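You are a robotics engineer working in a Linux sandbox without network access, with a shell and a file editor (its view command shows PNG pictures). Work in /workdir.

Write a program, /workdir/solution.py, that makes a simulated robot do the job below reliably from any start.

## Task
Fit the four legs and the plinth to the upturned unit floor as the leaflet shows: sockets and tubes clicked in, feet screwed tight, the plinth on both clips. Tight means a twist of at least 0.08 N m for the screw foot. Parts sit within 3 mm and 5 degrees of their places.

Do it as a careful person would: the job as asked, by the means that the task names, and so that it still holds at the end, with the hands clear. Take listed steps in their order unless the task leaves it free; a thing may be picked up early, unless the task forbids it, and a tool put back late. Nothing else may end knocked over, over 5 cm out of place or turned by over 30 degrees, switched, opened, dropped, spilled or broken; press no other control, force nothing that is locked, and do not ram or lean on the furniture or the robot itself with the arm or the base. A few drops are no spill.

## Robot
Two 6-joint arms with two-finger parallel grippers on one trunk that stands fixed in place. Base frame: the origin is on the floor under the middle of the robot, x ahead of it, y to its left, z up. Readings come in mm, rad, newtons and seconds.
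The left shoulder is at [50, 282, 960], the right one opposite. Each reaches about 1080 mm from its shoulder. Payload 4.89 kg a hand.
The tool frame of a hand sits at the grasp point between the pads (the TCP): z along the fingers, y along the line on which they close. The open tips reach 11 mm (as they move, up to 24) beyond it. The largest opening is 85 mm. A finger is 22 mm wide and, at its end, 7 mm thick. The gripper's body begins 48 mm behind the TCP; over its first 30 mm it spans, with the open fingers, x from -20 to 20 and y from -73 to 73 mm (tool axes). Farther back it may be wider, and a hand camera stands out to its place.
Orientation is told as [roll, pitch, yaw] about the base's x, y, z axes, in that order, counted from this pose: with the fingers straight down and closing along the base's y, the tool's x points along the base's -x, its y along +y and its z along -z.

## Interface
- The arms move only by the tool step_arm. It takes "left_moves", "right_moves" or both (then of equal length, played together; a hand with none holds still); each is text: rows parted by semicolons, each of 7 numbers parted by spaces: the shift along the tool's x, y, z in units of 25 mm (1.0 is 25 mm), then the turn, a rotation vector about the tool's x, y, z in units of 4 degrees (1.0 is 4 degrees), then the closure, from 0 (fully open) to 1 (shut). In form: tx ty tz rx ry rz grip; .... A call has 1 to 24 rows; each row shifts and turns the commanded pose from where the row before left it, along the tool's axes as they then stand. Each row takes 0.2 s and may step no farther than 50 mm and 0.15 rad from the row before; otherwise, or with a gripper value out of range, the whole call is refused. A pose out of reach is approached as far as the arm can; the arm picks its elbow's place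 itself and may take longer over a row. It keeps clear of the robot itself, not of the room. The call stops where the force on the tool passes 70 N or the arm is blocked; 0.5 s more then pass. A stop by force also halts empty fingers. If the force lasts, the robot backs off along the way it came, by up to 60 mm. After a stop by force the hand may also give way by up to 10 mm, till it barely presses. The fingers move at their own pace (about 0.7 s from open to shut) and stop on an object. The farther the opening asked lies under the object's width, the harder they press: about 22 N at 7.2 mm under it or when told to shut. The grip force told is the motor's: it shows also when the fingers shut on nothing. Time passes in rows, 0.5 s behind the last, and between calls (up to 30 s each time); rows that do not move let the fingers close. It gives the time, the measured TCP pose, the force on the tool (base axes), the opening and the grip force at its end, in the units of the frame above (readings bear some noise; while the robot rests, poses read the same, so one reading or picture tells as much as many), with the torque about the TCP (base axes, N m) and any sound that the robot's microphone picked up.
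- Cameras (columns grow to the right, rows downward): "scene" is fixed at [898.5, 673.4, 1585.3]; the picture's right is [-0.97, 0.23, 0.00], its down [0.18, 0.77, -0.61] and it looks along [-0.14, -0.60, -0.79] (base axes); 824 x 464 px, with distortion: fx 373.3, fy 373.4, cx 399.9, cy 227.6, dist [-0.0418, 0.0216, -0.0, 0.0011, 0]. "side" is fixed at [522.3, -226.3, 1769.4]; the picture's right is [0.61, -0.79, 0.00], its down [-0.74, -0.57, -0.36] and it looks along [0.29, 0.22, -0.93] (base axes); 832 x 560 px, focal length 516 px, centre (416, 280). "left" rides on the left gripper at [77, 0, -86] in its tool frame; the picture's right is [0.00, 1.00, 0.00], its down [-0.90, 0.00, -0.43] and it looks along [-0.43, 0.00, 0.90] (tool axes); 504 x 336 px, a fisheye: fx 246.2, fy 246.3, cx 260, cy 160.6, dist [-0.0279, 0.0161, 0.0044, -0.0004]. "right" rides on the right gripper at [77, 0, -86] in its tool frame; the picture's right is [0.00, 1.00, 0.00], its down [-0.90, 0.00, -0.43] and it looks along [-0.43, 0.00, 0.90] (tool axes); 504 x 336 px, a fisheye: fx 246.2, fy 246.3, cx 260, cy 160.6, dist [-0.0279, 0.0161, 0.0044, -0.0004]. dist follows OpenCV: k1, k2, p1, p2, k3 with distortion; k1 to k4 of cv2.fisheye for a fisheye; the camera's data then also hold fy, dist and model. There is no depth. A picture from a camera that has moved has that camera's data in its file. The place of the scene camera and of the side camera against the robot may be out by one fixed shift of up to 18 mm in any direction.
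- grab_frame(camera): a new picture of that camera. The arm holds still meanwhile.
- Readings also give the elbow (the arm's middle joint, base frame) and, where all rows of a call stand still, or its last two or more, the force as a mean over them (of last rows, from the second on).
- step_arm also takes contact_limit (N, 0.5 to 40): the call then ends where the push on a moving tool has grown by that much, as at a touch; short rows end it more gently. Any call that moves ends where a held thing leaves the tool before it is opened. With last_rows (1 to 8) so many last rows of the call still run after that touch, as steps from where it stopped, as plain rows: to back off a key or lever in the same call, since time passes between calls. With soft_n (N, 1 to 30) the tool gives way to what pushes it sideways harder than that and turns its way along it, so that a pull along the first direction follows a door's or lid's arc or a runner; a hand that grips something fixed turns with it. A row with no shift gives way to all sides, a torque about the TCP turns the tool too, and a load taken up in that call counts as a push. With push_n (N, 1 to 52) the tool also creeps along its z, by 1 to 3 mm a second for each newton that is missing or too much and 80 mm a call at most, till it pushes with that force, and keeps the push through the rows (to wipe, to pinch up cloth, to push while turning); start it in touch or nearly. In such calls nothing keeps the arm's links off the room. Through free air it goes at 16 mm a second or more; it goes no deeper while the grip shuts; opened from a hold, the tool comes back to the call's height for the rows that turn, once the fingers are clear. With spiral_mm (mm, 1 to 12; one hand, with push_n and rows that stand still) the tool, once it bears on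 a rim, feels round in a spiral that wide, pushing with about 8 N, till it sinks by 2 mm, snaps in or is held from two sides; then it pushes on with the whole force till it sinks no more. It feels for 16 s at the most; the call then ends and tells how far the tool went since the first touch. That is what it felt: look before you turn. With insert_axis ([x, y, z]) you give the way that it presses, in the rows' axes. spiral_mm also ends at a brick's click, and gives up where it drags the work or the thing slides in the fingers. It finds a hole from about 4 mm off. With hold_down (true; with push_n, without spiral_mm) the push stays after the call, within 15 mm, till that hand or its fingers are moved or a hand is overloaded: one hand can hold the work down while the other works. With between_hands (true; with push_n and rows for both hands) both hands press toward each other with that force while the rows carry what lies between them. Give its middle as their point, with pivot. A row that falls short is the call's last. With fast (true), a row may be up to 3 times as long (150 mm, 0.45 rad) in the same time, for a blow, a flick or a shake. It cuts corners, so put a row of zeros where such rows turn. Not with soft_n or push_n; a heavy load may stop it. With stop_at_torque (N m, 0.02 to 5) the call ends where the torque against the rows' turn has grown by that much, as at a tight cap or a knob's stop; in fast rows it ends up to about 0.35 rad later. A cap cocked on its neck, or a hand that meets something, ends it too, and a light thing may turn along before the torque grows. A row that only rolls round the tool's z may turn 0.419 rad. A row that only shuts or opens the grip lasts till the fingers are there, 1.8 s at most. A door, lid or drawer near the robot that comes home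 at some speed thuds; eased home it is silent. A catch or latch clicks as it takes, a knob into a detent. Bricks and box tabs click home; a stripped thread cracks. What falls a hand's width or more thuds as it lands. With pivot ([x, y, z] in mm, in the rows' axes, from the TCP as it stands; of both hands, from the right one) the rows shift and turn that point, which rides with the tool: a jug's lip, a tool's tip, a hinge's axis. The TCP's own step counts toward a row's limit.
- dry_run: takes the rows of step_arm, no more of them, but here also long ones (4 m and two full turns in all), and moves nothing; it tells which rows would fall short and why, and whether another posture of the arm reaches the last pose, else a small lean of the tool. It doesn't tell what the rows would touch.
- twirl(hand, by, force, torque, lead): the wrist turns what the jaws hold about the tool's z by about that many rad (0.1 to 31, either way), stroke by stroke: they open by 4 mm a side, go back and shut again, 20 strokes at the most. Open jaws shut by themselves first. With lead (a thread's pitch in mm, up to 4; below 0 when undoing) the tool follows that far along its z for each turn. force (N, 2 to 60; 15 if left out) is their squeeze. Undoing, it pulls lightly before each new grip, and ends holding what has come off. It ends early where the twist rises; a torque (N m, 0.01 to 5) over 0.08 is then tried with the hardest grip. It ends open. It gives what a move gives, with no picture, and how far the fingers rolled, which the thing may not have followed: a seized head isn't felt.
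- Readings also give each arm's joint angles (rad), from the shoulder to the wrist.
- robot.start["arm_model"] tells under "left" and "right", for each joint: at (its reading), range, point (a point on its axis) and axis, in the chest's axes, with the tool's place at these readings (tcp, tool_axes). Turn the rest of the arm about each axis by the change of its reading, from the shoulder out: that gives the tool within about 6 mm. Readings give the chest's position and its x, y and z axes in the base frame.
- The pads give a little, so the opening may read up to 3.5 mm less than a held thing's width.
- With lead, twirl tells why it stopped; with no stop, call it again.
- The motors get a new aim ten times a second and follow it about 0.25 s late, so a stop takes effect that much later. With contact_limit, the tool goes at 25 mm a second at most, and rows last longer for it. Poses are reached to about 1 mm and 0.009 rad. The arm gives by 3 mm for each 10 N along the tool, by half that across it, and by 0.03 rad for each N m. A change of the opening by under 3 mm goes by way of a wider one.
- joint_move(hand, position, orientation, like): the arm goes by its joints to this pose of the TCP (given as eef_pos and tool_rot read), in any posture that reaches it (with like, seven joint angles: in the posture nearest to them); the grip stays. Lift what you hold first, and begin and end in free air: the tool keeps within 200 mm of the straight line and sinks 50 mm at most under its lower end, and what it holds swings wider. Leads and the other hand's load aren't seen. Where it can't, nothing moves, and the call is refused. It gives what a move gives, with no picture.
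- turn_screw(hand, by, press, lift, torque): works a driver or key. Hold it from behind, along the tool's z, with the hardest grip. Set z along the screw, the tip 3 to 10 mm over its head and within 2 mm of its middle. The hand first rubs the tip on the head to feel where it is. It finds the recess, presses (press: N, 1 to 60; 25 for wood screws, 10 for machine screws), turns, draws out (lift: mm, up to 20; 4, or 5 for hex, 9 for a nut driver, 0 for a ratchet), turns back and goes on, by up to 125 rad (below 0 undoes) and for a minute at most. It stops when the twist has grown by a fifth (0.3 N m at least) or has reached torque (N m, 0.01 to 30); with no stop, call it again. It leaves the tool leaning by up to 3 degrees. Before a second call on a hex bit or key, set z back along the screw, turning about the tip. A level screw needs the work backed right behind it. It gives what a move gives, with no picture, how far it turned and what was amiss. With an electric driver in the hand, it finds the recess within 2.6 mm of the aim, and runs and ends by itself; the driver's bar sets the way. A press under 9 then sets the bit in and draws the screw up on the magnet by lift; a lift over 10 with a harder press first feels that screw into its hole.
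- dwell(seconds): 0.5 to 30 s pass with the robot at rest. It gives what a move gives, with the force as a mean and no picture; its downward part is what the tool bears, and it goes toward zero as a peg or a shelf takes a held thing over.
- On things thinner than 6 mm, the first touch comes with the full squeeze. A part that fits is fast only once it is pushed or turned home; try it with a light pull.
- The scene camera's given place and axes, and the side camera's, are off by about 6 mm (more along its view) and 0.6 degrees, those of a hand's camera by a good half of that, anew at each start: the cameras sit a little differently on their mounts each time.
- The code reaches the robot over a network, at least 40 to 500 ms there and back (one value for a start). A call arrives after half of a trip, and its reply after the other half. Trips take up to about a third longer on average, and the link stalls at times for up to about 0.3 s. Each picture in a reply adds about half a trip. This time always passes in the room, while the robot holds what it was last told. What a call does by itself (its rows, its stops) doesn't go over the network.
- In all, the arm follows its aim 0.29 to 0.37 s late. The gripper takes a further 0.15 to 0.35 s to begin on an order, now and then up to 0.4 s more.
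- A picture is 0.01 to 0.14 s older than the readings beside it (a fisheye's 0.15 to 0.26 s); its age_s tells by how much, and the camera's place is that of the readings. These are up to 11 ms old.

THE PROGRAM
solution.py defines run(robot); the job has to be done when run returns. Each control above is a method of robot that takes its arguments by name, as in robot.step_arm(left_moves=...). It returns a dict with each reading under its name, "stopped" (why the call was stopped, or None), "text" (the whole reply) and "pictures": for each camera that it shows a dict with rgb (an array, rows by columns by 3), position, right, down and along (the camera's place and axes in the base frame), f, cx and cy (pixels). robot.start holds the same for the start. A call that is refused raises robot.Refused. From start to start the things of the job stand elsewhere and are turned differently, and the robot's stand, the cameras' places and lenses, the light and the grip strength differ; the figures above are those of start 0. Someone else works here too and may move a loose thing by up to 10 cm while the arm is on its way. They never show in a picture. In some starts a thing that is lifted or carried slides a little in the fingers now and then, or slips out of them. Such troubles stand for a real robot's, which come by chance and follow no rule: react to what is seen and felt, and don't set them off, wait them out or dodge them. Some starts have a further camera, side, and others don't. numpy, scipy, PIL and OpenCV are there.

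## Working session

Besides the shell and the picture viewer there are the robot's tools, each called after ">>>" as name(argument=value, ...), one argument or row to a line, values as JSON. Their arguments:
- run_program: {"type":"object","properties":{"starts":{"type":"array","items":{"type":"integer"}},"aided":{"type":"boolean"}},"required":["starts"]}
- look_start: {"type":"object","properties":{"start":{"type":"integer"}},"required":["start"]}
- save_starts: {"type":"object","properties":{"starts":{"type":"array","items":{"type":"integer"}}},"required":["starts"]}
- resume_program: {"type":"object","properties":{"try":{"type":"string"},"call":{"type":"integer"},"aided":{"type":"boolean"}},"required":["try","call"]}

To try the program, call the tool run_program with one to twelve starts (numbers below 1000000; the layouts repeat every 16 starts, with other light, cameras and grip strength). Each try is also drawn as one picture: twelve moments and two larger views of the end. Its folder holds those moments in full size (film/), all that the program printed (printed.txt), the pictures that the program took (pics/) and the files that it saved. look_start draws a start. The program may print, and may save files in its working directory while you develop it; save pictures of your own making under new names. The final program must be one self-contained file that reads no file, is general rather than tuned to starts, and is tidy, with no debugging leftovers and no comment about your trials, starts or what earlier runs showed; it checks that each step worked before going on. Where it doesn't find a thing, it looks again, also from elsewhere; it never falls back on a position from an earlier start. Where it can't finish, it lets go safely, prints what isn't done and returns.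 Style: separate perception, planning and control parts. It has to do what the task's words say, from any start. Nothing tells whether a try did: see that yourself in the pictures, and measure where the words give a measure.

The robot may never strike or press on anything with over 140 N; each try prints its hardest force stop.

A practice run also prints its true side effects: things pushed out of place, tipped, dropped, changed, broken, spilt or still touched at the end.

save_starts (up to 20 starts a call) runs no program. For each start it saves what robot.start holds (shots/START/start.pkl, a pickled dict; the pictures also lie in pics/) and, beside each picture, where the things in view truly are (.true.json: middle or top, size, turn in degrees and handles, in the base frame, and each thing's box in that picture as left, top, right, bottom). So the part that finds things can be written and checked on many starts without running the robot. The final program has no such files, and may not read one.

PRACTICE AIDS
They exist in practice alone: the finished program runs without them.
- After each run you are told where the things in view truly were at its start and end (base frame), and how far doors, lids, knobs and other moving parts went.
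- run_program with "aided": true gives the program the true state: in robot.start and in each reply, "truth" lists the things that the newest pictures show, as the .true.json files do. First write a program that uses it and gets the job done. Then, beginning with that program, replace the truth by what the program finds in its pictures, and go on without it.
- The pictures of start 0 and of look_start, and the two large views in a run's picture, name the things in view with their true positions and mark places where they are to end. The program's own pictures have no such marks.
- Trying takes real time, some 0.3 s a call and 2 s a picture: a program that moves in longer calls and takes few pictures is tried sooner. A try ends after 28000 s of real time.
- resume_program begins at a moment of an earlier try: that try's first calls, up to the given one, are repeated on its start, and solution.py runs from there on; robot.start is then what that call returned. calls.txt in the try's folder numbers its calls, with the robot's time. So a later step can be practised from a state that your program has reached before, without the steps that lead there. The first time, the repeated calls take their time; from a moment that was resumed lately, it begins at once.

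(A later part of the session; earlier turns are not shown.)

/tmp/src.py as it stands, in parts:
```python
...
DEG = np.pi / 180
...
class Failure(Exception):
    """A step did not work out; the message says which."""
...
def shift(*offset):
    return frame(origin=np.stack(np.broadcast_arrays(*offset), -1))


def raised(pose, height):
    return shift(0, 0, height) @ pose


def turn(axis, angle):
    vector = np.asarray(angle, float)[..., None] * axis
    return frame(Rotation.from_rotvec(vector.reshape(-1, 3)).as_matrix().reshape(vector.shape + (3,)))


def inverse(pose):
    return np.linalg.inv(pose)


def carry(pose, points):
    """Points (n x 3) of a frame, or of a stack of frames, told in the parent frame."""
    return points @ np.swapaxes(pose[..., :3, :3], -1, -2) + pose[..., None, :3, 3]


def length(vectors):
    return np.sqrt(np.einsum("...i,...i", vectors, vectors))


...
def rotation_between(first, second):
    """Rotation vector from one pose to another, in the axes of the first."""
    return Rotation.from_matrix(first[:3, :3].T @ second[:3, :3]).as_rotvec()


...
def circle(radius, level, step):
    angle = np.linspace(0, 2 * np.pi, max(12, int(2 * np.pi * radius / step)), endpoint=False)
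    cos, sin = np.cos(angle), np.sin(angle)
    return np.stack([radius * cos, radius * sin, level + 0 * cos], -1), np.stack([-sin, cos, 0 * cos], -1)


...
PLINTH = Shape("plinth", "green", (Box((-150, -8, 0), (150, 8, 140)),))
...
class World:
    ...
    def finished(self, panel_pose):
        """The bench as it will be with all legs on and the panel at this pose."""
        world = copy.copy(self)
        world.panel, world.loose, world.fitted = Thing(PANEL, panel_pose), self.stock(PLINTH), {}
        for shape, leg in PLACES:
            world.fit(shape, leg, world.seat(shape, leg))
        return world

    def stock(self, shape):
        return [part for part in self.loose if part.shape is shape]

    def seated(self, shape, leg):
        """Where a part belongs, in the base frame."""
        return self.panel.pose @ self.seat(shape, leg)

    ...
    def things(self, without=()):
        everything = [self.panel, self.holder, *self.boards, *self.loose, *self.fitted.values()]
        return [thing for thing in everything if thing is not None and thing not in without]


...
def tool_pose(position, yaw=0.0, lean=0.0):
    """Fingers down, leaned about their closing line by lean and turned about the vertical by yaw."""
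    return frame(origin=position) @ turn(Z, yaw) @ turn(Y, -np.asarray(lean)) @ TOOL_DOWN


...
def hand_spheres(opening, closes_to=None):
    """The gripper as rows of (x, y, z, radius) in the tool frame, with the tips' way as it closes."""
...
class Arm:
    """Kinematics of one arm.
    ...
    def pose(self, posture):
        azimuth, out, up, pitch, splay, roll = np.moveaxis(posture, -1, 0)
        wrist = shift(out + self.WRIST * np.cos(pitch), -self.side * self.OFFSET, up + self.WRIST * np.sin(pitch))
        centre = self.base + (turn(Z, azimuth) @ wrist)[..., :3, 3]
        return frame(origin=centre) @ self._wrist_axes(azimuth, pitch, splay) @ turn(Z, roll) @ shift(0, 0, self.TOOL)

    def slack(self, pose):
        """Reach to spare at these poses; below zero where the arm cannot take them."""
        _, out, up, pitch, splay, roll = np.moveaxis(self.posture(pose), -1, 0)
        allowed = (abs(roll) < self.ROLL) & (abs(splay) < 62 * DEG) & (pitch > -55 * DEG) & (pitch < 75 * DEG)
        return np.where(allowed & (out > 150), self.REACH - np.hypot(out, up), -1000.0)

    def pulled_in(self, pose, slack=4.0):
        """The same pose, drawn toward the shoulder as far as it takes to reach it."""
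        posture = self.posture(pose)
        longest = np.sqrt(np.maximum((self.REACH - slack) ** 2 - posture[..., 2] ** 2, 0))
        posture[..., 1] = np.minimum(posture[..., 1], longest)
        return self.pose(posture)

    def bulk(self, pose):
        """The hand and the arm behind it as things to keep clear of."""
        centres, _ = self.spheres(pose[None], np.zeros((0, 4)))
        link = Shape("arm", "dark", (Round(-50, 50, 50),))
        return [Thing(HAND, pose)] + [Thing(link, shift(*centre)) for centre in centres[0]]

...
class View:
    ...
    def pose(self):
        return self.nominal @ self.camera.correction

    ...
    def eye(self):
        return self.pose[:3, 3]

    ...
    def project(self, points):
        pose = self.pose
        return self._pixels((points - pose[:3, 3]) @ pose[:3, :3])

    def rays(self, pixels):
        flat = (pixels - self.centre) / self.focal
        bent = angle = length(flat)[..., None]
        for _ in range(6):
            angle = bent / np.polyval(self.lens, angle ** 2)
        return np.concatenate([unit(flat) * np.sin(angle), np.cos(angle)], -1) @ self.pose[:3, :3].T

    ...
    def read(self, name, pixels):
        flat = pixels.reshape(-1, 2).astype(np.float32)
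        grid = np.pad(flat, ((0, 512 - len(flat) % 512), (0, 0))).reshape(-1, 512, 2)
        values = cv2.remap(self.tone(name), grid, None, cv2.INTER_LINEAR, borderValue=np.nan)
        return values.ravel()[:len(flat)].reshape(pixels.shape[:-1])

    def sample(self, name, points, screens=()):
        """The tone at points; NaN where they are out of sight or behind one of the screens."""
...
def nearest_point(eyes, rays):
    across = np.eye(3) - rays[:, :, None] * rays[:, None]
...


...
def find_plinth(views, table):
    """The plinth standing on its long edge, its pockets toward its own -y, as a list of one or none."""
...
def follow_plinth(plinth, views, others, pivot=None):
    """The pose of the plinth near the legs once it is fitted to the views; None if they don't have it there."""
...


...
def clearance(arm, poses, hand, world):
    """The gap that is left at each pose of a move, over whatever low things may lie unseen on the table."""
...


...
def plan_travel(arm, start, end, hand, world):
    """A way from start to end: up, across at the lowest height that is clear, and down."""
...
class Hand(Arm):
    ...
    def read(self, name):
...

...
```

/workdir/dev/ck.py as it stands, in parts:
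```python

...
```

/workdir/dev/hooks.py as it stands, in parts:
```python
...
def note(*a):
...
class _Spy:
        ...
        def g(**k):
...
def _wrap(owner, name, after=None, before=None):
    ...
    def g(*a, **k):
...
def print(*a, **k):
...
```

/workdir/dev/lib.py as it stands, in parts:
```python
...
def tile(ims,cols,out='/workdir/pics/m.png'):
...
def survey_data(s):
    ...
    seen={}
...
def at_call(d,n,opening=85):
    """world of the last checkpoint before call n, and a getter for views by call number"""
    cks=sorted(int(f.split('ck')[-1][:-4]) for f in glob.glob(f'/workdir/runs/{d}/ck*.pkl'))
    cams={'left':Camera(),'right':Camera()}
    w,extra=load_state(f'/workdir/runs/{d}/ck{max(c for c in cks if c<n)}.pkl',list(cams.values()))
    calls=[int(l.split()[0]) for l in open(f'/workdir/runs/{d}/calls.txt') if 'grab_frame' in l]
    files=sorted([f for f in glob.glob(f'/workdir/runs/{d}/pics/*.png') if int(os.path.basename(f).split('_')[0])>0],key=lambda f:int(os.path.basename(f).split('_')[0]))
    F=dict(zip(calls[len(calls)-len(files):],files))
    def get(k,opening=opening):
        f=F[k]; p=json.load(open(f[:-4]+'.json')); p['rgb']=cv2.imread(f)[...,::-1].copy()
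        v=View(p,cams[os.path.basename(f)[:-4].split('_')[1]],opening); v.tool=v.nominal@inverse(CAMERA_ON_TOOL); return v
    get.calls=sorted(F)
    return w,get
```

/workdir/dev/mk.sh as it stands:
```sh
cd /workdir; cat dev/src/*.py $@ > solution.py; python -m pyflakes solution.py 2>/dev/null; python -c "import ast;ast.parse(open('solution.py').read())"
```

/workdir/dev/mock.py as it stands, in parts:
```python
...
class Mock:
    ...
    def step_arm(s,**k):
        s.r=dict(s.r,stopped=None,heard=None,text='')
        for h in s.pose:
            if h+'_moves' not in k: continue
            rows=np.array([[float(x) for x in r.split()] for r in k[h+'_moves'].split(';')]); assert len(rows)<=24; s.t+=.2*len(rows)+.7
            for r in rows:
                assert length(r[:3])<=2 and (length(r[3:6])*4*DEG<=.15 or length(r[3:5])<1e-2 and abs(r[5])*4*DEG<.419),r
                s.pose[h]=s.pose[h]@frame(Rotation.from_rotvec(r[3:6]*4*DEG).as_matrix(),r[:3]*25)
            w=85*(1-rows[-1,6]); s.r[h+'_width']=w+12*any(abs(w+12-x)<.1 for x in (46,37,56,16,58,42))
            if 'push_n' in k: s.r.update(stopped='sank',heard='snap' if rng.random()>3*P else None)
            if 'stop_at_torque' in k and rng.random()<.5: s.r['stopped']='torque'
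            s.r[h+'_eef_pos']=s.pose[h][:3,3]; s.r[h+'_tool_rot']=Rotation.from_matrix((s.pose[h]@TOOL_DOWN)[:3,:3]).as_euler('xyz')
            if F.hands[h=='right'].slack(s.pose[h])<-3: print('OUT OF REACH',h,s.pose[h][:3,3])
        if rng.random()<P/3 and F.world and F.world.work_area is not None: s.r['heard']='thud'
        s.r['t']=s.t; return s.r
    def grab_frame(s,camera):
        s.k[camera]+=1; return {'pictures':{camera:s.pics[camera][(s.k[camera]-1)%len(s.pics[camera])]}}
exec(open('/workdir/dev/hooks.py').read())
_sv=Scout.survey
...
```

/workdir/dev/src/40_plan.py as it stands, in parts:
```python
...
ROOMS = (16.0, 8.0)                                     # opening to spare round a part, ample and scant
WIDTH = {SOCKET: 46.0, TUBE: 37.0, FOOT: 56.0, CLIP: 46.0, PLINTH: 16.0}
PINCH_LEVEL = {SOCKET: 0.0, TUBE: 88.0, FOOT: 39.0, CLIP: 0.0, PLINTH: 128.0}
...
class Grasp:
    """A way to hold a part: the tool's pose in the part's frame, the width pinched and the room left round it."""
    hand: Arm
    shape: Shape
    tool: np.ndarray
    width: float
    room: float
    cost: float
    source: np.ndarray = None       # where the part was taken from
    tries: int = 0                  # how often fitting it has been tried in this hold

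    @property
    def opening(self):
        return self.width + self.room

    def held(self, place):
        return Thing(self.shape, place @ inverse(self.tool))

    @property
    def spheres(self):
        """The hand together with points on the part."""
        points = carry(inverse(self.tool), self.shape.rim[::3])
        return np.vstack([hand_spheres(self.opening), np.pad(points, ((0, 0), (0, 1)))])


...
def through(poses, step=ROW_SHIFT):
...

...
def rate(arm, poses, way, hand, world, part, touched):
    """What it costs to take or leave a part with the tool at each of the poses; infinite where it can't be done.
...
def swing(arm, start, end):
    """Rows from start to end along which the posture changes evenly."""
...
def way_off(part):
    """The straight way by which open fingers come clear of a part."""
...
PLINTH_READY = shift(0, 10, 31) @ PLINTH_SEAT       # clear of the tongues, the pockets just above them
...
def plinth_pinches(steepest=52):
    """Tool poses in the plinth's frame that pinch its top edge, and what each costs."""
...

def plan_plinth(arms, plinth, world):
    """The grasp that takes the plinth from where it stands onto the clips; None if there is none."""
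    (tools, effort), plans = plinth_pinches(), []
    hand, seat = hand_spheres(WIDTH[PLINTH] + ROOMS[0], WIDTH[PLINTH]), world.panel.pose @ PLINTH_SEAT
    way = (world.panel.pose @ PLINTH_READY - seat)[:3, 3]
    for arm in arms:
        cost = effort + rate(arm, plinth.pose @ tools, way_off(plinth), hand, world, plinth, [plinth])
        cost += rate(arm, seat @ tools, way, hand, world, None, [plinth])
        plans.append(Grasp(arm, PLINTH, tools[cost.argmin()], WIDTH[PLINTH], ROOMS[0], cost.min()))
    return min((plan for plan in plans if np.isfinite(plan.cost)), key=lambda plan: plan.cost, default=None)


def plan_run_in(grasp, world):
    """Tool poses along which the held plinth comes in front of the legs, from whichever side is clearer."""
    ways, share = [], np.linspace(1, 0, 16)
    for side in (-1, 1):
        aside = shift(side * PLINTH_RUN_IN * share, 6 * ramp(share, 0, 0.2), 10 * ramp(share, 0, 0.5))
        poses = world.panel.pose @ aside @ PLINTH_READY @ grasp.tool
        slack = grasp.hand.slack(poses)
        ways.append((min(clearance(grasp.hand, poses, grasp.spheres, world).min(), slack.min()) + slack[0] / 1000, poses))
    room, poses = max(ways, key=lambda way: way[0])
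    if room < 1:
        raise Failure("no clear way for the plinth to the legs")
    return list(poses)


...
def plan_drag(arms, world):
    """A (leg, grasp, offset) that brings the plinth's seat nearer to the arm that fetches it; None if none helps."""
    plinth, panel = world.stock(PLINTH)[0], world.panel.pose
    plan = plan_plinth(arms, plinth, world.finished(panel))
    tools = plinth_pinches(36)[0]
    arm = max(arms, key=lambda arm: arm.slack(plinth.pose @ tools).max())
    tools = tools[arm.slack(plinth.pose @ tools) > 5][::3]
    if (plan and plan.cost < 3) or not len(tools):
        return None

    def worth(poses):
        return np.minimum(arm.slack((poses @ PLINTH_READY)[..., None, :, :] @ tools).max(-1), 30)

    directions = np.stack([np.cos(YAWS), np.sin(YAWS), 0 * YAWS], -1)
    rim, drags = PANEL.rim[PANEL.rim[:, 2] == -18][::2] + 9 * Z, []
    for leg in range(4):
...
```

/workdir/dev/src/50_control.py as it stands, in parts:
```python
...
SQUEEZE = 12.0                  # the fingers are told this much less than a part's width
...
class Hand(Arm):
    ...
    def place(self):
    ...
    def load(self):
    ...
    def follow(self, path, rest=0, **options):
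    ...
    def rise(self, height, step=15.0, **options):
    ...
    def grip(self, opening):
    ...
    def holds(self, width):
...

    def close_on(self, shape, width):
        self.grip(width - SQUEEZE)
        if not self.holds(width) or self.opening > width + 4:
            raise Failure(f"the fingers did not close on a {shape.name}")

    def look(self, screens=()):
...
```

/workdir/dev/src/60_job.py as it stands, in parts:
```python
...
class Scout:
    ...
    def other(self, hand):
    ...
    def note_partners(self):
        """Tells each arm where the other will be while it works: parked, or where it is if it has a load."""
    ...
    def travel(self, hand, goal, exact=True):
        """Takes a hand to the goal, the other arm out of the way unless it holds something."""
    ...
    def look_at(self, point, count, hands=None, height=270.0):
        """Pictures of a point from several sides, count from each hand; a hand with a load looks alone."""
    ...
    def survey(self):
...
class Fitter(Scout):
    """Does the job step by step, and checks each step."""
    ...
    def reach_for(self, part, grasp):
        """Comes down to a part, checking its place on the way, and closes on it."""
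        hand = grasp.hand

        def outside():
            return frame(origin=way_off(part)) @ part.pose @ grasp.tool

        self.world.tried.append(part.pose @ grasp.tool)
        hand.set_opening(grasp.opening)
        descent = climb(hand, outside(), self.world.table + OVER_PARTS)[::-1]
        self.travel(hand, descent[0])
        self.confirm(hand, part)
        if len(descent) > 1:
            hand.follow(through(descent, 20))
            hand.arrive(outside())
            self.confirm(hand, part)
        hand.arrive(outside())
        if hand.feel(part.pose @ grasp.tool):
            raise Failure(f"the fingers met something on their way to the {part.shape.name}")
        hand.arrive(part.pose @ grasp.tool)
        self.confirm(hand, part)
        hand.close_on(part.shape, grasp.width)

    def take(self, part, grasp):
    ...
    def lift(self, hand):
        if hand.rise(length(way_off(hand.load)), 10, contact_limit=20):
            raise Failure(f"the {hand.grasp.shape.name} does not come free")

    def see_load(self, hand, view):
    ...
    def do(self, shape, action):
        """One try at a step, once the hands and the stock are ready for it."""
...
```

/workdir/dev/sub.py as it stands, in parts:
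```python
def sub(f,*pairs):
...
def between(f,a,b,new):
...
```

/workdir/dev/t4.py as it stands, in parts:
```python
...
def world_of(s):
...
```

View /workdir/pics/m.png

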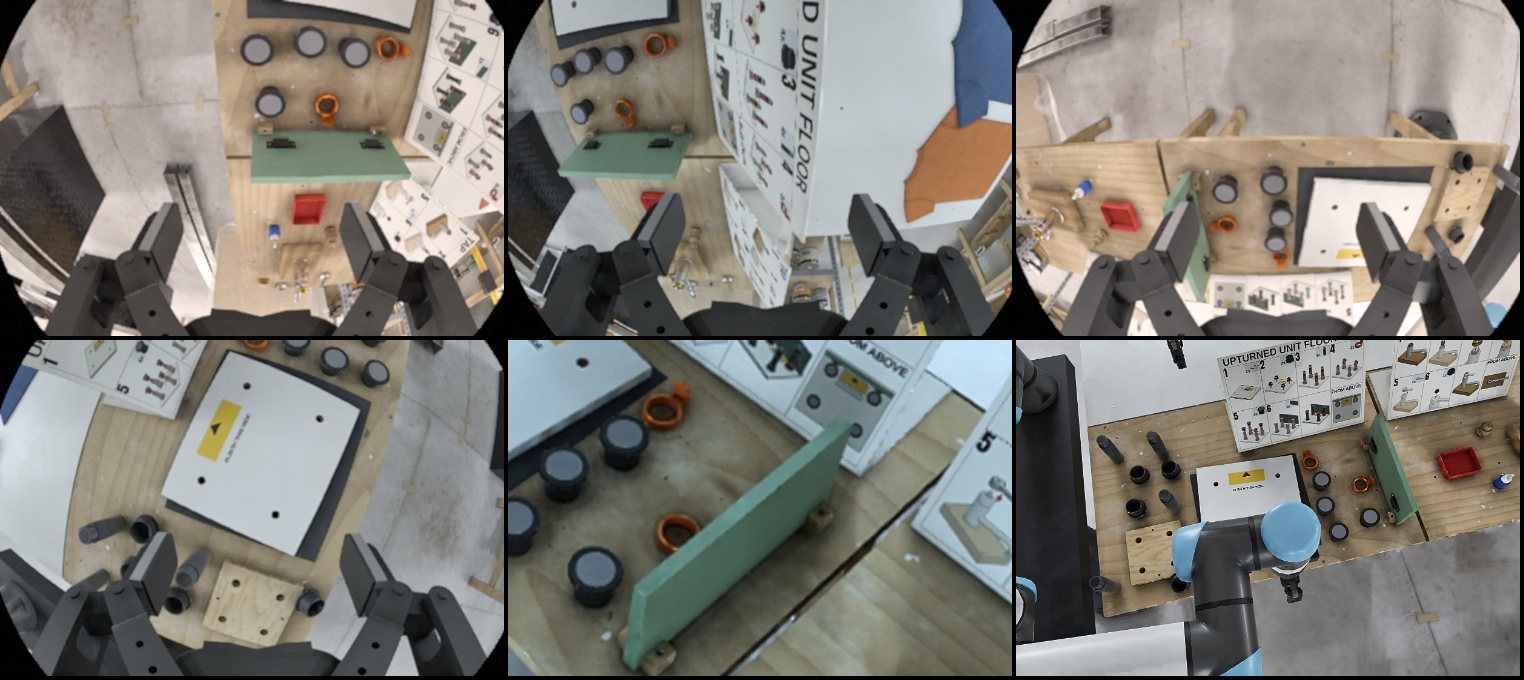

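```bash
cd /workdir; cat > /tmp/v.py <<'EOF'
exec(open('/workdir/dev/lib.py').read())
ims=[]
for d in ('015_start3','015_start5','015_start12','015_start15'):
    log=open(f'/workdir/runs/{d}/log.txt').read()
    n=int(re.findall(r'\[(\d+) t\d+\] PICK plinth',log)[-1])
    w,get=at_call(d,n+1,32); P=w.stock(PLINTH)[0].pose
    best=[]
    for c in get.calls:
        if c<40: continue
        v=get(c)
        for sx in (-1,1):
            p=carry(P,np.array([[sx*125,0,0.]]))[0]; u=v.project(p)
            if 60<u[0]<440 and 30<u[1]<220 and (p-v.eye)@v.pose[:3,2]>0: best.append((length(p-v.eye)-(200 if c>n+12 else 0),c,sx))
    for _,c,sx in sorted(best)[:3]:
        v=get(c); p=carry(P,np.array([[sx*125,0,0.]]))[0]; u=v.project(p).astype(int)
        im=(255*(v.rgb[...,::-1]/255.)**.7).astype(np.uint8); K=6
        im=cv2.resize(im,None,fx=K,fy=K,interpolation=cv2.INTER_CUBIC)
        for q in v.project(carry(P,np.array([[sx*x,y,z] for x in (110,135) for y in (-8,8) for z in (0,)]))): cv2.circle(im,tuple(((q+.5)*K).astype(int)),2,(0,0,255),-1)
        ims.append(im[(u[1]-28)*K:(u[1]+28)*K,(u[0]-32)*K:(u[0]+32)*K]); print(d,c,n,length(p-v.eye).round(),carry(inverse(P),v.eye[None]))
tile(ims,4)
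views,T,st=survey_data(9)
for name in ('left','right'):
    a=Arm(name,st)
    P=shift(1051,-90,726)@turn(Z,-90*DEG)
    for lean in range(-48,49,12):
        for tilt in range(0,45):
            ok=[]
            for yaw in (0,np.pi):
                tool=P@shift(0,0,130)@turn(X,tilt*DEG)@tool_pose((0,0,0),yaw,lean*DEG*np.cos(yaw))
                ok.append(min(a.slack(tool),a.slack(raised(tool,25))))
            if max(ok)>4: print(name,lean,tilt,np.round(ok),tool[:3,2]); break
EOF
python /tmp/v.py; grep -h -A3 "plinth plinth" runs/015_start3/log.txt | head -12
```

```text
[652 t1185]   plinth plinth [837. -24. 841.] err[-0.4  0.9  0.2] T0/0 dyaw0.4 -> plinth [837. -25. 840.] err[-0.1  0.4 -0.7] T0/0 dyaw0.3
[654 t1190]   ! stopped in row 13 (right hand): the force on the tool changed by as much as was asked; the | None 
[654 t1190]   feel 2.0 True [0.97 0.88 0.32] [ 1.6 -0.6 -5.4]
[656 t1196]   ! stopped in row 7 (right hand): the force on the tool changed by as much as was asked; the  | None 
--
[672 t1240]   plinth plinth [827. -25. 810.] err[ 0.3  0.7 -0.5] T0/0 dyaw-0.0 -> plinth [826. -26. 809.] err[-0.8 -0.4 -0.5] T0/0 dyaw-0.1
[675 t1246] FINAL c[ 0.8 -0.3  0. ]T0y0 c[-0.3 -0.6  0. ]T0y0 f[ 0.4  0.3 -1. ]T0 f[ 0.4 -0.7 -1. ]T0 f[ 0.6 -0.3 -1. ]T0 f[-0.4  0.7 -1. ]T0 p[0.9 0.  0. ]T0y0 s[ 0.6 -0.3  0. ]T0 s[-0.4  0.7  0. ]T0 s[0.4 0.3 0. ]T0 s[0.5 0.3 0. ]T0 t[ 0.6 -0.3  0.5]T0 t[-0.4  0.7  0.5]T0 t[0.4 0.3 0.5]T0 t[0.5 0.3 0.5]T0
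[675 t1246] SAYS Done: the four legs and the plinth are fitted.
[675 t1246] ENDTraceback (most recent call last):
  File "/tmp/v.py", line 10, in <module>
    v=get(c)
  File "<string>", line 79, in get
KeyError: 'scene'
```

View /workdir/pics/m.png

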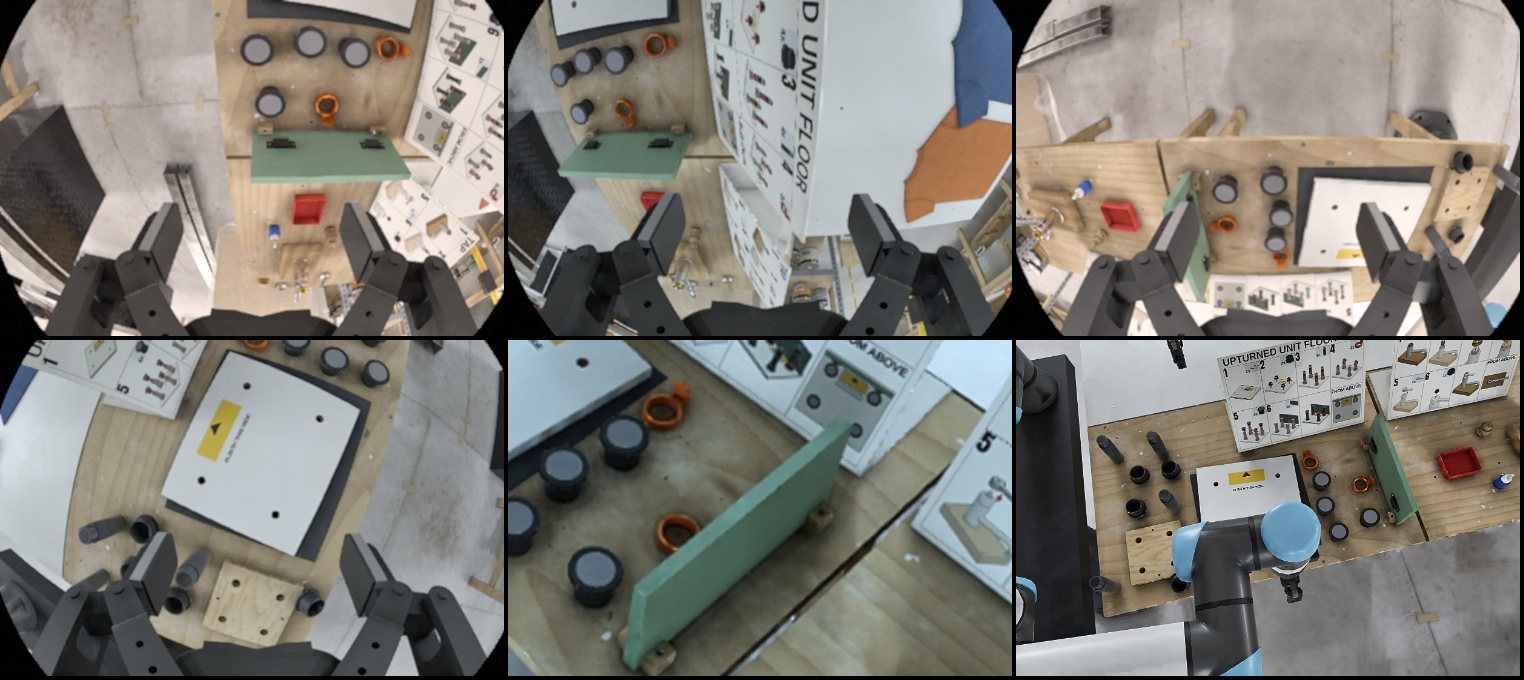

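```bash
cd /workdir; sed -i 's/    get.calls=sorted(F)/    get.calls=sorted(k for k in F if F[k][:-4].endswith(("left","right")))/' dev/lib.py; python /tmp/v.py
```

```text
015_start3 560 631 195.0 [[  58.8 -149.2  106.2]]
015_start3 556 631 217.0 [[  58.6 -150.   141.5]]
015_start3 361 631 236.0 [[ 221.2 -162.3  141.2]]
015_start5 253 779 163.0 [[ -50.5 -125.    74.5]]
015_start5 710 779 173.0 [[ -56.7 -100.2  123.6]]
015_start5 249 779 182.0 [[ -50.5 -124.9  109.8]]
015_start12 754 831 183.0 [[ 102.7 -152.2   98.6]]
015_start12 749 831 204.0 [[ 102.9 -152.8  133.3]]
015_start12 680 831 234.0 [[   3.7 -114.   158.3]]
015_start15 460 824 200.0 [[ 171.4 -142.6  132.5]]
015_start15 456 824 225.0 [[ 171.6 -142.7  167.7]]
015_start15 453 824 302.0 [[ 172.  -143.1  262. ]]
right -36 35 [5. 5.] [ 0.5  0.6 -0.7]
right -24 34 [6. 6.] [ 0.5  0.4 -0.8]
right -12 36 [6. 6.] [ 0.6  0.2 -0.8]
right 0 41 [4. 4.] [ 0.7  0.  -0.8]
```

View /workdir/pics/m.png

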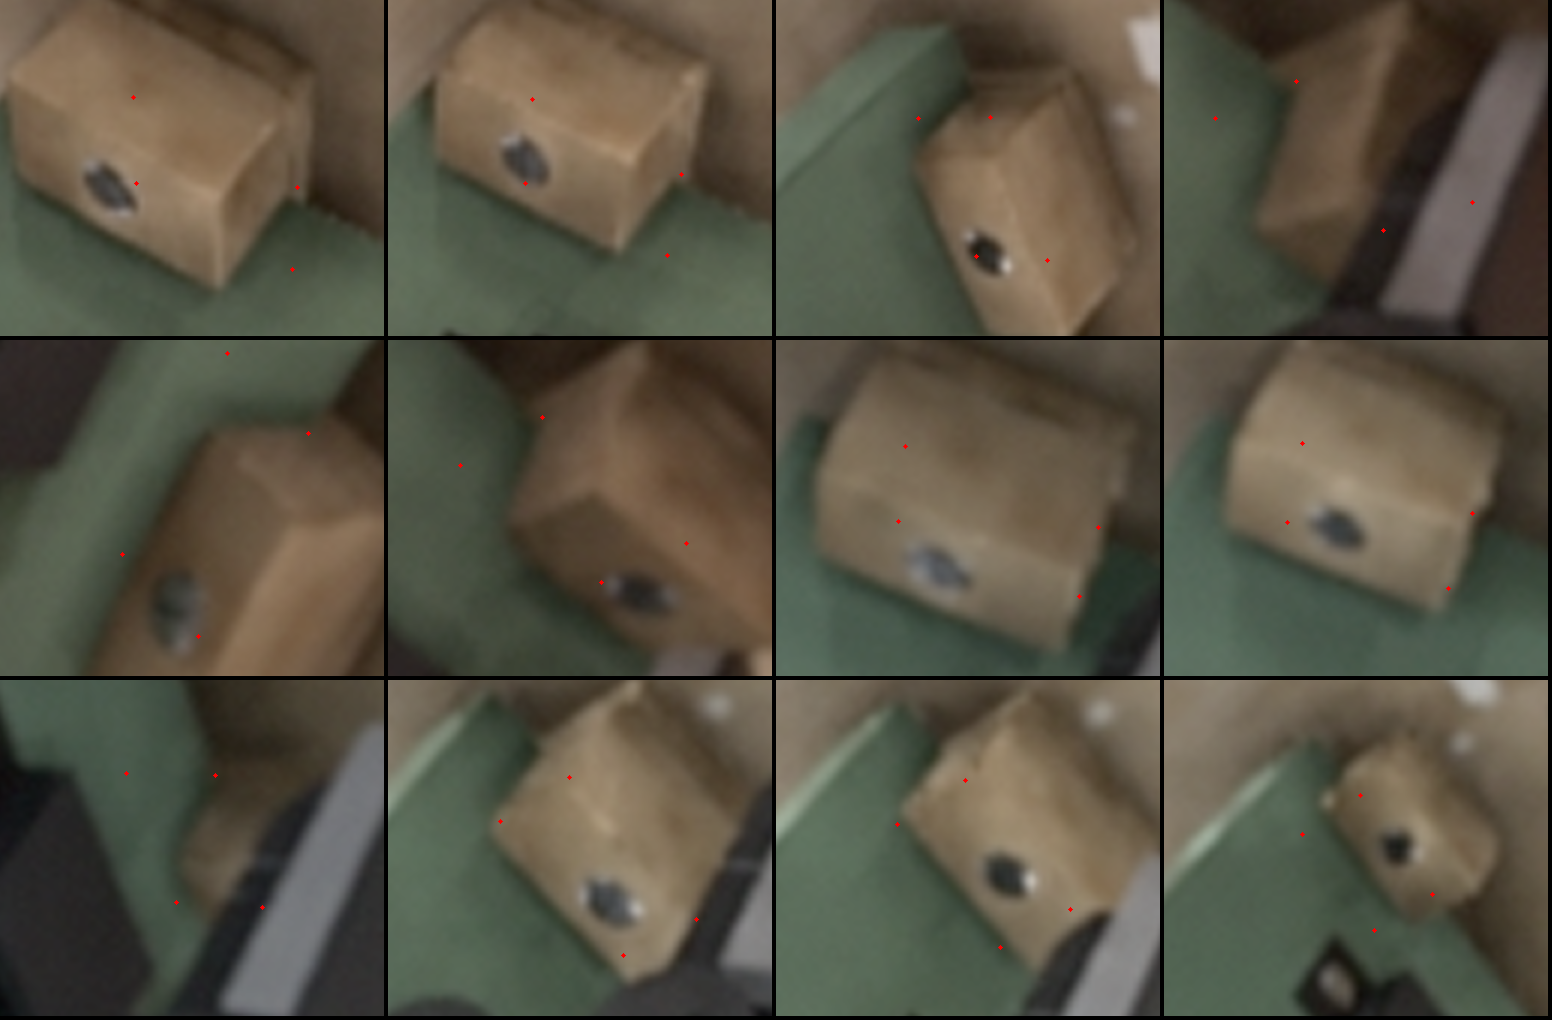

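```bash
cd /workdir; cat > /tmp/v.py <<'EOF'
exec(open('/workdir/dev/lib.py').read())
d='015_start3'; w,get=at_call(d,632,32); P=w.stock(PLINTH)[0].pose
def ray(c,x,y):
    v=get(c); u=v.project(carry(P,np.array([[125,0,0.]]))[0]).astype(int)
    return v.eye,v.rays(np.array([u[0]-32+x/6-.5,u[1]-28+y/6-.5]))
for name,obs in {'C':[(560,220,287),(556,620-388,252),(361,915-776,165)],'B':[(560,215,190),(556,630-388,158),(361,990-776,152)],'screw':[(560,110,187),(556,526-388,160),(361,987-776,252)],'foot':[(560,310,75),(361,1072-776,68)]}.items():
    e,r=map(np.array,zip(*[ray(*o) for o in obs])); p=nearest_point(e,r); print(name,carry(inverse(P),p[None]),length(np.cross(p-e,r)),p[2])
ims=[]
for d in ('015_start3','015_start5','015_start12','015_start15','015_start0','015_start8','015_start13','015_start11'):
    log=open(f'/workdir/runs/{d}/log.txt').read()
    n=int(re.findall(r'\[(\d+) t\d+\] PICK plinth',log)[-1])
    w,get=at_call(d,n+1,32); P=w.stock(PLINTH)[0].pose
    best=[]
    for c in get.calls:
        if c<n+13: continue
        v=get(c)
        for sx in (-1,1):
            p=carry(P,np.array([[sx*125,0,0.]]))[0]; u=v.project(p)
            if 25<u[0]<480 and 22<u[1]<300 and np.isfinite(v.sample('r',p[None],w.things([w.stock(PLINTH)[0]]))[0]): best.append((length(p-v.eye),c,sx))
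    for _,c,sx in sorted(best)[:1]:
        v=get(c); p=carry(P,np.array([[sx*125,0,0.]]))[0]; u=v.project(p).astype(int)
        im=(255*(v.rgb[...,::-1]/255.)**.7).astype(np.uint8); K=8
        im=cv2.resize(im,None,fx=K,fy=K,interpolation=cv2.INTER_CUBIC)
        for q in v.project(carry(P,np.array([[sx*x,y,z] for x in (110,140) for y in (-8,8) for z in (14,)]))): cv2.circle(im,tuple(((q+.5)*K).astype(int)),2,(0,0,255),-1)
        ims.append(im[(u[1]-21)*K:(u[1]+21)*K,(u[0]-24)*K:(u[0]+24)*K]); print(d,c,n,length(p-v.eye).round(),carry(inverse(P),v.eye[None]))
tile(ims,4)
EOF
python /tmp/v.py
```

```text
C [[122.   21.3  -5. ]] [3.7 2.8 1.4] 720.3306979911886
B [[123.4   3.8  -6.6]] [3.7 3.  1.3] 718.688053867441
screw [[125.3 -16.6  18.5]] [0.2 0.1 0.3] 743.833247240179
foot [[123.9   5.  -31. ]] [2.3 2.3] 694.2940061079844
015_start3 663 631 598.0 [[ 182.7 -378.6  345.9]]
015_start5 798 779 544.0 [[ 105.5 -404.7  281.8]]
015_start12 860 831 520.0 [[ -39.2 -333.   364.2]]
015_start15 856 824 559.0 [[ 178.1 -307.5  355.6]]
015_start0 827 795 570.0 [[ 318.8 -427.9  322.2]]
015_start8 886 855 547.0 [[ -43.6 -374.6  361.8]]
015_start13 974 941 518.0 [[ -48.1 -320.7  367.9]]
015_start11 1170 1150 588.0 [[ 131.8 -447.8  281.1]]
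```

View /workdir/pics/m.png

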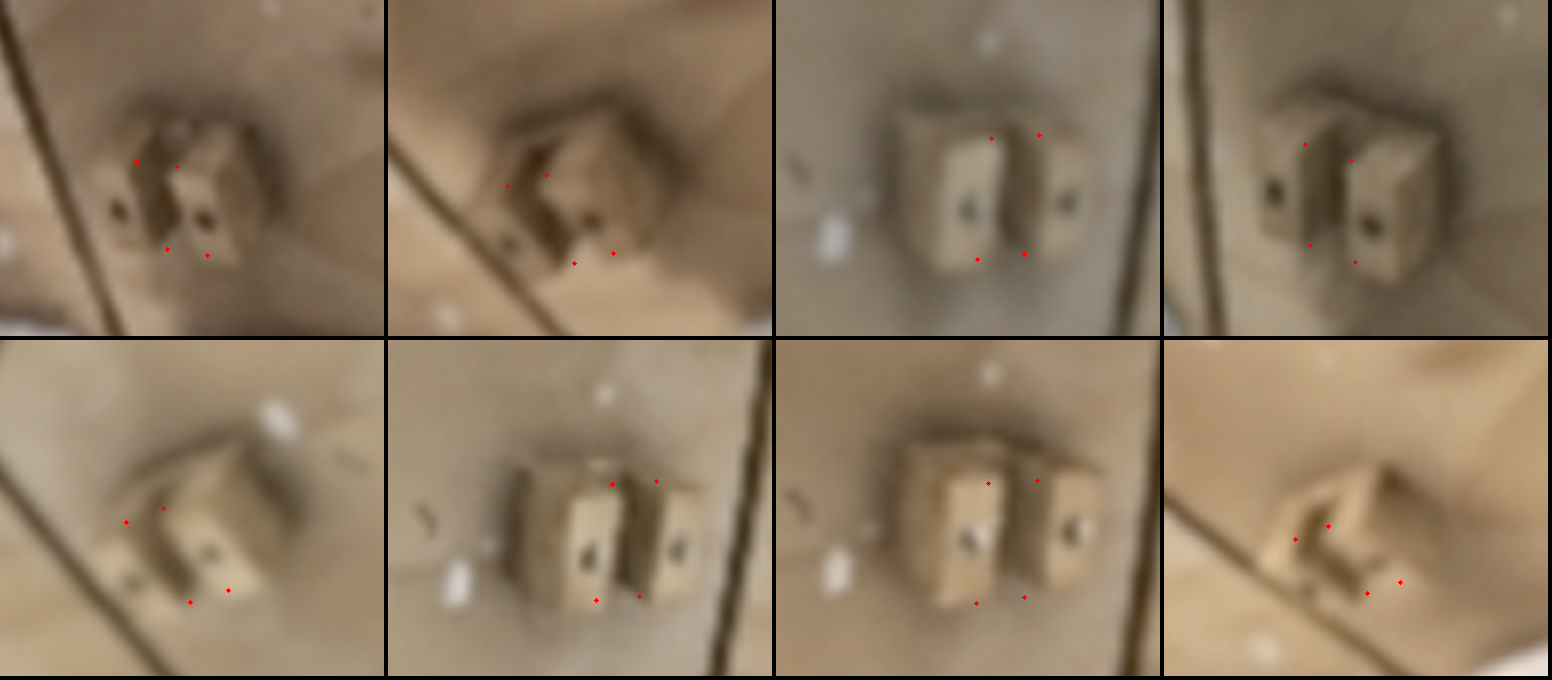

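```bash
cd /workdir; python dev/shadow.py; grep -n "def look_again" -A16 dev/src/60_job.py; grep -n "def follow_held" -A7 dev/src/30_see.py; grep -n "find_plinth" dev/src/*.py; grep -n "stroke\b\|'stroke'\|follow_held" dev/hooks.py dev/mock.py | cut -c1-170
```

```text
unused set() []
long lines [792, 905, 1825]
124:    def look_again(self, place):
125-        """Finds anew the loose parts round a place, and those that have gone from there."""
126-        world = self.world
127-        views = self.look_at(np.array([*place[:2], world.table + 30]), 3)
128-        gone = [part for view in views for part in gone_parts(view, world, place, 350)]
129-        doubtful = [part for part in world.loose if length((part.middle - place)[:2]) < 130 or gone.count(part) > 1]
130-        world.loose = [part for part in world.loose if part not in doubtful]
131-        self.add_parts(views, around(place, 220))
132-        for part in doubtful:
133-            alone = all(other.distance(part.middle[None])[0] > 15 for other in world.loose)
134-            if self.missing(part.shape) > 0 and alone and likeness(part, views, world.things()) > 0.75:
135-                world.loose.append(part)
136-
137-    def check_panel(self):
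138-        """Finds the panel anew, and with it which parts are on each leg; returns the views."""
139-        world = self.world
140-        views = self.look_at(world.panel.pose[:3, 3], 3, height=310)
643:def follow_held(part, tool, view, others):
644-    """A held part's pose, corrected where the view shows that it has clearly slid between the pads."""
645-    moved, agreement = fit([part], [view], others, (0.8, 0.1, 0.8, 0.001, 0.015, 0.001), (7, 4, 3, 2), tool)
646-    ends = carry(part.pose, np.outer((0, 2), part.shape.middle))
647-    slide = length((carry(moved, ends) - ends) * (1, 1, 0.5)).max()
648-    return moved @ part.pose if agreement > 0.4 and slide > 3 else part.pose
649-
650-
dev/src/30_see.py:347:def find_plinth(views, table):
dev/src/60_job.py:100:        world.loose += find_plinth(views, world.table)
dev/src/60_job.py:113:            self.world.loose += find_plinth(views, self.world.table)
dev/hooks.py:41:_wrap(G, 'follow_held', lambda o, p, t, *a: note('  held', _err(p), '->', _err(Thing(p.shape, o)).split('err')[-1]))
dev/hooks.py:83:_wrap(Fitter, 'stroke', lambda o, s, st, a, b, *r, **k: b and note('  stroke', round(b / DEG), round(o[0] / DEG), o[1], r[:1], st.hand.name, round(st.lean
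dev/mock.py:32:    global follow_part,gone_parts,follow_panel,seek_panel,follow_held,follow_plinth,find_on_leg,find_tongue,share_in_view,find_parts
dev/mock.py:35:    follow_held=follow_plinth=lambda p,*a: p.pose; share_in_view=lambda *a: 0
```

```bash
cd /workdir; cat > /tmp/ed.py <<'EOF'
exec(open('/workdir/dev/sub.py').read())
sub('40_plan.py',
"""    tries: int = 0                  # how often fitting it has been tried in this hold
""","""    tries: int = 0                  # how often fitting it has been tried in this hold
    square: np.ndarray = None       # for a skewed pinch, the tool's pose once the part has swung into line
""")
between('40_plan.py','def plan_plinth(','def plan_run_in(','''def plan_plinth(arms, plinth, world):
    """The grasp that takes the plinth from where it stands onto the clips; None if there is none.

    Where it stands too far off to be pinched squarely, the hand is skewed about its top edge, as little as will do.
    """
    (tools, effort), width, seat = plinth_pinches(), WIDTH[PLINTH], world.seated(PLINTH, None)
    way, edge = (world.panel.pose @ PLINTH_READY - seat)[:3, 3], shift(0, 0, PINCH_LEVEL[PLINTH])
    hanging = {arm: effort + rate(arm, seat @ tools, way, hand_spheres(width + ROOMS[0], width), world, None, [plinth])
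               for arm in arms}
    for size in np.arange(0, 46, 3) * DEG:
        plans, room = [], ROOMS[0] + 36 * np.sin(size)
        for arm, skew in itertools.product(arms, {-size, size}):
            skewed = edge @ turn(X, skew) @ inverse(edge) @ tools
            poses = plinth.pose @ skewed
            cost = rate(arm, poses, way_off(plinth), hand_spheres(width + room, width), world, plinth, [plinth])
            cost += hanging[arm] + 10 * size + np.where(arm.slack(poses) < 10 * bool(skew), np.inf, 0)
            best = cost.argmin()
            plans.append(Grasp(arm, PLINTH, skewed[best], width, room, cost[best], square=tools[best] if skew else None))
        if np.isfinite(min(plan.cost for plan in plans)):
            return min(plans, key=lambda plan: plan.cost)
    return None


''')
sub('40_plan.py',"    if (plan and plan.cost < 3) or not len(tools):","    if (plan and plan.cost < 3 and plan.square is None) or not len(tools):")
sub('50_control.py',"""    def close_on(self, shape, width):
        self.grip(width - SQUEEZE)
        if not self.holds(width) or self.opening > width + 4:""","""    def close_on(self, shape, width, room=ROOMS[0]):
        self.grip(width - SQUEEZE)
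        if not self.holds(width) or self.opening > width + max(room - 12, 4):""")
sub('60_job.py',"hand.close_on(part.shape, grasp.width)","hand.close_on(part.shape, grasp.width, grasp.room)",
"""        if hand.rise(length(way_off(hand.load)), 10, contact_limit=20):
            raise Failure(f"the {hand.grasp.shape.name} does not come free")
""","""        \"\"\"Takes a part clear of where it stood; after a skewed pinch, draws the hand in till the part hangs upright.\"\"\"
        grasp = hand.grasp
        if hand.rise(length(way_off(hand.load)), 10, contact_limit=20):
            raise Failure(f"the {grasp.shape.name} does not come free")
        if grasp.square is not None:
            upright = hand.pulled_in(raised(grasp.source, 55) @ grasp.square, 15)
            grasp.tool, grasp.square, grasp.room = grasp.square, None, ROOMS[0]
            hand.follow(through([hand.place] + swing(hand, hand.place, upright), 10))
""",
"""        world.loose += find_plinth(views, world.table)
        world.boards""","""        world.loose += find_plinth(views, world.table)
        world.boards""")
s=open('/workdir/dev/hooks.py').read()
i=s.index("_wrap(Fitter, 'stroke'"); j=s.index('\n',i)
s=s[:i]+"""_TW = []
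_wrap(Fitter, 'turn_foot', lambda o, s, st, *a: _TW.append(f"{o / DEG:.0f}:{st.hand.read('moment')[2] * 100:.0f}"))
_wrap(Fitter, 'leave_foot', lambda o, s, st: (note('  turns', st.hand.name, round(st.lean / DEG), *_TW), _TW.clear()))"""+s[j:]
open('/workdir/dev/hooks.py','w').write(s)
s=open('/workdir/dev/mock.py').read()
s=s.replace("            if 'stop_at_torque' in k and rng.random()<.5: s.r['stopped']='torque'\n","            s.r[h+'_moment']=[0,0,.14 if rng.random()<.7 else .03]\n")
open('/workdir/dev/mock.py','w').write(s)
EOF
python /tmp/ed.py; python dev/shadow.py
cat > dev/x4.py <<'EOF'

def run(robot):
  try:
    robot=_Spy(robot); f=Fitter(robot); f.survey(); f.note_partners(); w=f.world
    def T(tag):
        t=[t for t in robot.grab_frame(camera='scene')['truth'] if t['name'][-6:]=='plinth']; h=f.active
        note(tag,[(q['centre'],q['yaw'],q['tilt']) for q in t],h.place[:3,3],h.opening,h.read('wrist_force'),h.read('moment'), h.grasp and carry(h.load.pose,np.array([[0,-4,70.]])))
    p=w.stock(PLINTH)[0]; g=plan_plinth(f.hands,p,w); note(g.tool,g.square,g.room,g.hand.slack(p.pose@g.tool)); h=g.hand
    f.take(p,g); T('taken'); h.look()
    f.lift(h); h.follow([],rest=3); T('lifted'); h.look()
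    f.travel(h,raised(p.pose,90)@shift(0,-200,0)@g.tool); T('carried'); h.look()
    o=f.other(h); views=f.look_at(h.load.middle,3,[o]); pose=follow_plinth(h.load,views,w.things()+h.bulk(h.place),h.place); note(inverse(h.load.pose)@pose)
  except Exception: note(_tb.format_exc())
EOF
cat > /tmp/p.py <<'EOF'
exec(open('/workdir/dev/t4.py').read().split("if __name__")[0])
print(open('/workdir/dev/t4.py').read()[:1500])
EOF
python /tmp/p.py
```

```text
unused set() []
long lines [792, 905, 1837]
exec(open('/workdir/dev/lib.py').read())
import os
def world_of(s):
    f=f'/tmp/world{s}.pkl'
    if not os.path.exists(f):
        views,T,st,p,a=calibrated(s); w=World(p); w.table_outline=find_table(views,w.table)
        w.loose+=find_plinth(views,w.table); w.boards=find_boards(views,w)
        w.loose+=find_parts((SOCKET,TUBE,FOOT),views,w,BENCH); w.loose+=find_parts((CLIP,),views,w,BENCH); w.holder=find_holder(views,w)
        pickle.dump((p.pose,w.table_outline,w.loose[0].pose,[(b.shape.solids[0].low,b.shape.solids[0].high,b.pose) for b in w.boards],[(t.shape.name,t.pose) for t in w.loose[1:]],w.holder.pose,st),open(f,'wb'))
    p,o,pl,b,l,h,st=pickle.load(open(f,'rb'))
    w=World(Thing(PANEL,p)); w.table_outline=o; w.boards=[Thing(Shape('board','white',(Box(a,c),)),q) for a,c,q in b]
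    w.loose=[Thing({k.name:k for k in STOCK}[n],q) for n,q in l]+[Thing(PLINTH,pl)]; w.holder=Thing(HOLDER,h)
    w.work_area=ConvexHull([t.middle[:2] for t in w.loose if t.shape is not PLINTH]).equations
    arms=[Arm(n,st) for n in ('left','right')]
    for a,b in zip(arms,arms[::-1]): a.place=a.parking; a.partner=b.bulk(b.parking)
    return w,arms
def lean_of(g): return round(np.arcsin(-g.tool[2,0])/DEG)
if __name__=='__main__':
  for s in [int(a) for a in sys.argv[1:]] or STARTS:
    w,arms=world_of(s); out=[]; t0=time.time()
    for shape in (SOCKET,TUBE,CLIP,FOOT):
        for _ in range(3*(shape is TUBE)):
            d=plan_drag(arms,w)
            if d:
                P=dragge
```

```bash
cd /workdir; cp -n dev/world*.pkl /tmp/; cat > /tmp/p.py <<'EOF'
exec(open('/workdir/dev/t4.py').read().split("if __name__")[0])
w,arms=world_of(9); w=w.finished(w.panel.pose); p=w.stock(PLINTH)[0]; t0=time.time()
g=plan_plinth(arms,p,w); print(time.time()-t0,g.hand.name,g.cost,g.room,(p.pose@g.tool)[:3],length(rotation_between(g.tool,g.square))/DEG,np.arcsin(-g.square[2,0])/DEG,g.hand.slack(p.pose@g.tool))
start=raised(p.pose@g.tool,45); up=g.hand.pulled_in(raised(p.pose,55)@g.square,15); path=np.array(through([start]+swing(g.hand,start,up),10))
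g.tool=g.square; g.room=16; w.loose=[]
print(up[:3,3],g.hand.slack(path),clearance(g.hand,path,g.spheres,w)); r=plan_run_in(g,w); print(len(plan_travel(g.hand,up,r[0],g.spheres,w)))
EOF
python /tmp/p.py; bash dev/mk.sh dev/ck.py dev/hooks.py dev/x4.py
```

```text
0.3069767951965332 right 8.585683019548467 35.60700526054097 [[  -0.1    0.8    0.5 1049.4]
 [   1.    -0.     0.3 -113.7]
 [   0.2    0.5   -0.8  861.6]] 33.0 -16.0 10.365238297063001
[ 917.8 -128.2  918.3] [ 8.1  9.   9.6 10.6 11.3 11.8 12.6 13.1 13.4 14.  14.3 14.5 14.7 14.9 15.  15. ] [40. 40. 40. 40. 40. 40. 40. 40. 40. 40. 40. 40. 40. 40. 40. 40.]
22
```

>>> run_program(
  starts=[9],
  aided=true,
)

```text
start 9: the program ran to its end; ended at 110 s after 50 calls; force stops 0; side effects: ul foot0 on the floor; ul foot1 on the floor; picture: runs/018_start9/film.png
truly, at the start (base frame, mm): unit floor panel middle [645.0, -73.0, 731.0], turned -5.0 degrees; plinth clip middle [855.0, 23.0, 735.0], turned 3.0 degrees; plinth clip middle [992.0, -92.0, 735.0], turned -79.0 degrees; sage plinth middle [1051.0, -90.0, 796.0], turned -90.0 degrees; leg socket middle [310.0, -15.0, 741.0], turned 177.0 degrees; leg socket middle [404.0, -263.0, 741.0], turned 11.0 degrees; leg socket middle [334.0, 90.0, 741.0], turned 177.0 degrees; leg socket middle [429.0, 85.0, 741.0], turned 0.0 degrees; leg tube middle [420.0, -36.0, 782.0], turned -10.0 degrees; leg tube middle [269.0, 173.0, 782.0], turned 19.0 degrees; leg tube middle [218.0, -232.0, 782.0], turned 15.0 degrees; leg tube middle [410.0, 155.0, 782.0], turned 25.0 degrees; screw foot middle [870.0, -227.0, 741.0], turned 121.0 degrees; screw foot middle [970.0, -205.0, 741.0], turned -52.0 degrees; screw foot middle [854.0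, -141.0, 741.0], turned -5.0 degrees; screw foot middle [867.0, -60.0, 741.0], turned -14.0 degrees
truly, at the end (base frame, mm): unit floor panel middle [645.0, -73.0, 731.0], turned -5.0 degrees; plinth clip middle [855.0, 23.0, 735.0], turned 3.0 degrees; plinth clip middle [992.0, -92.0, 735.0], turned -79.0 degrees; sage plinth middle [935.0, -85.0, 738.0], turned -110.0 degrees; leg socket middle [310.0, -15.0, 741.0], turned 177.0 degrees; leg socket middle [404.0, -263.0, 741.0], turned 11.0 degrees; leg socket middle [334.0, 90.0, 741.0], turned 177.0 degrees; leg socket middle [429.0, 85.0, 741.0], turned 0.0 degrees; leg tube middle [420.0, -36.0, 782.0], turned -10.0 degrees; leg tube middle [269.0, 173.0, 782.0], turned 19.0 degrees; leg tube middle [218.0, -232.0, 782.0], turned 15.0 degrees; leg tube middle [410.0, 155.0, 782.0], turned 25.0 degrees; screw foot middle [803.0, -294.0, 745.0], turned -34.0 degrees; screw foot middle [865.0, -362.0, 588.0], turned 139.0 degrees; screw foot middle [828.0, -101.0, 746.0], turned -119.0 degrees; screw foot middle [844.0, -54.0, 741.0], turned -16.0 degrees
```

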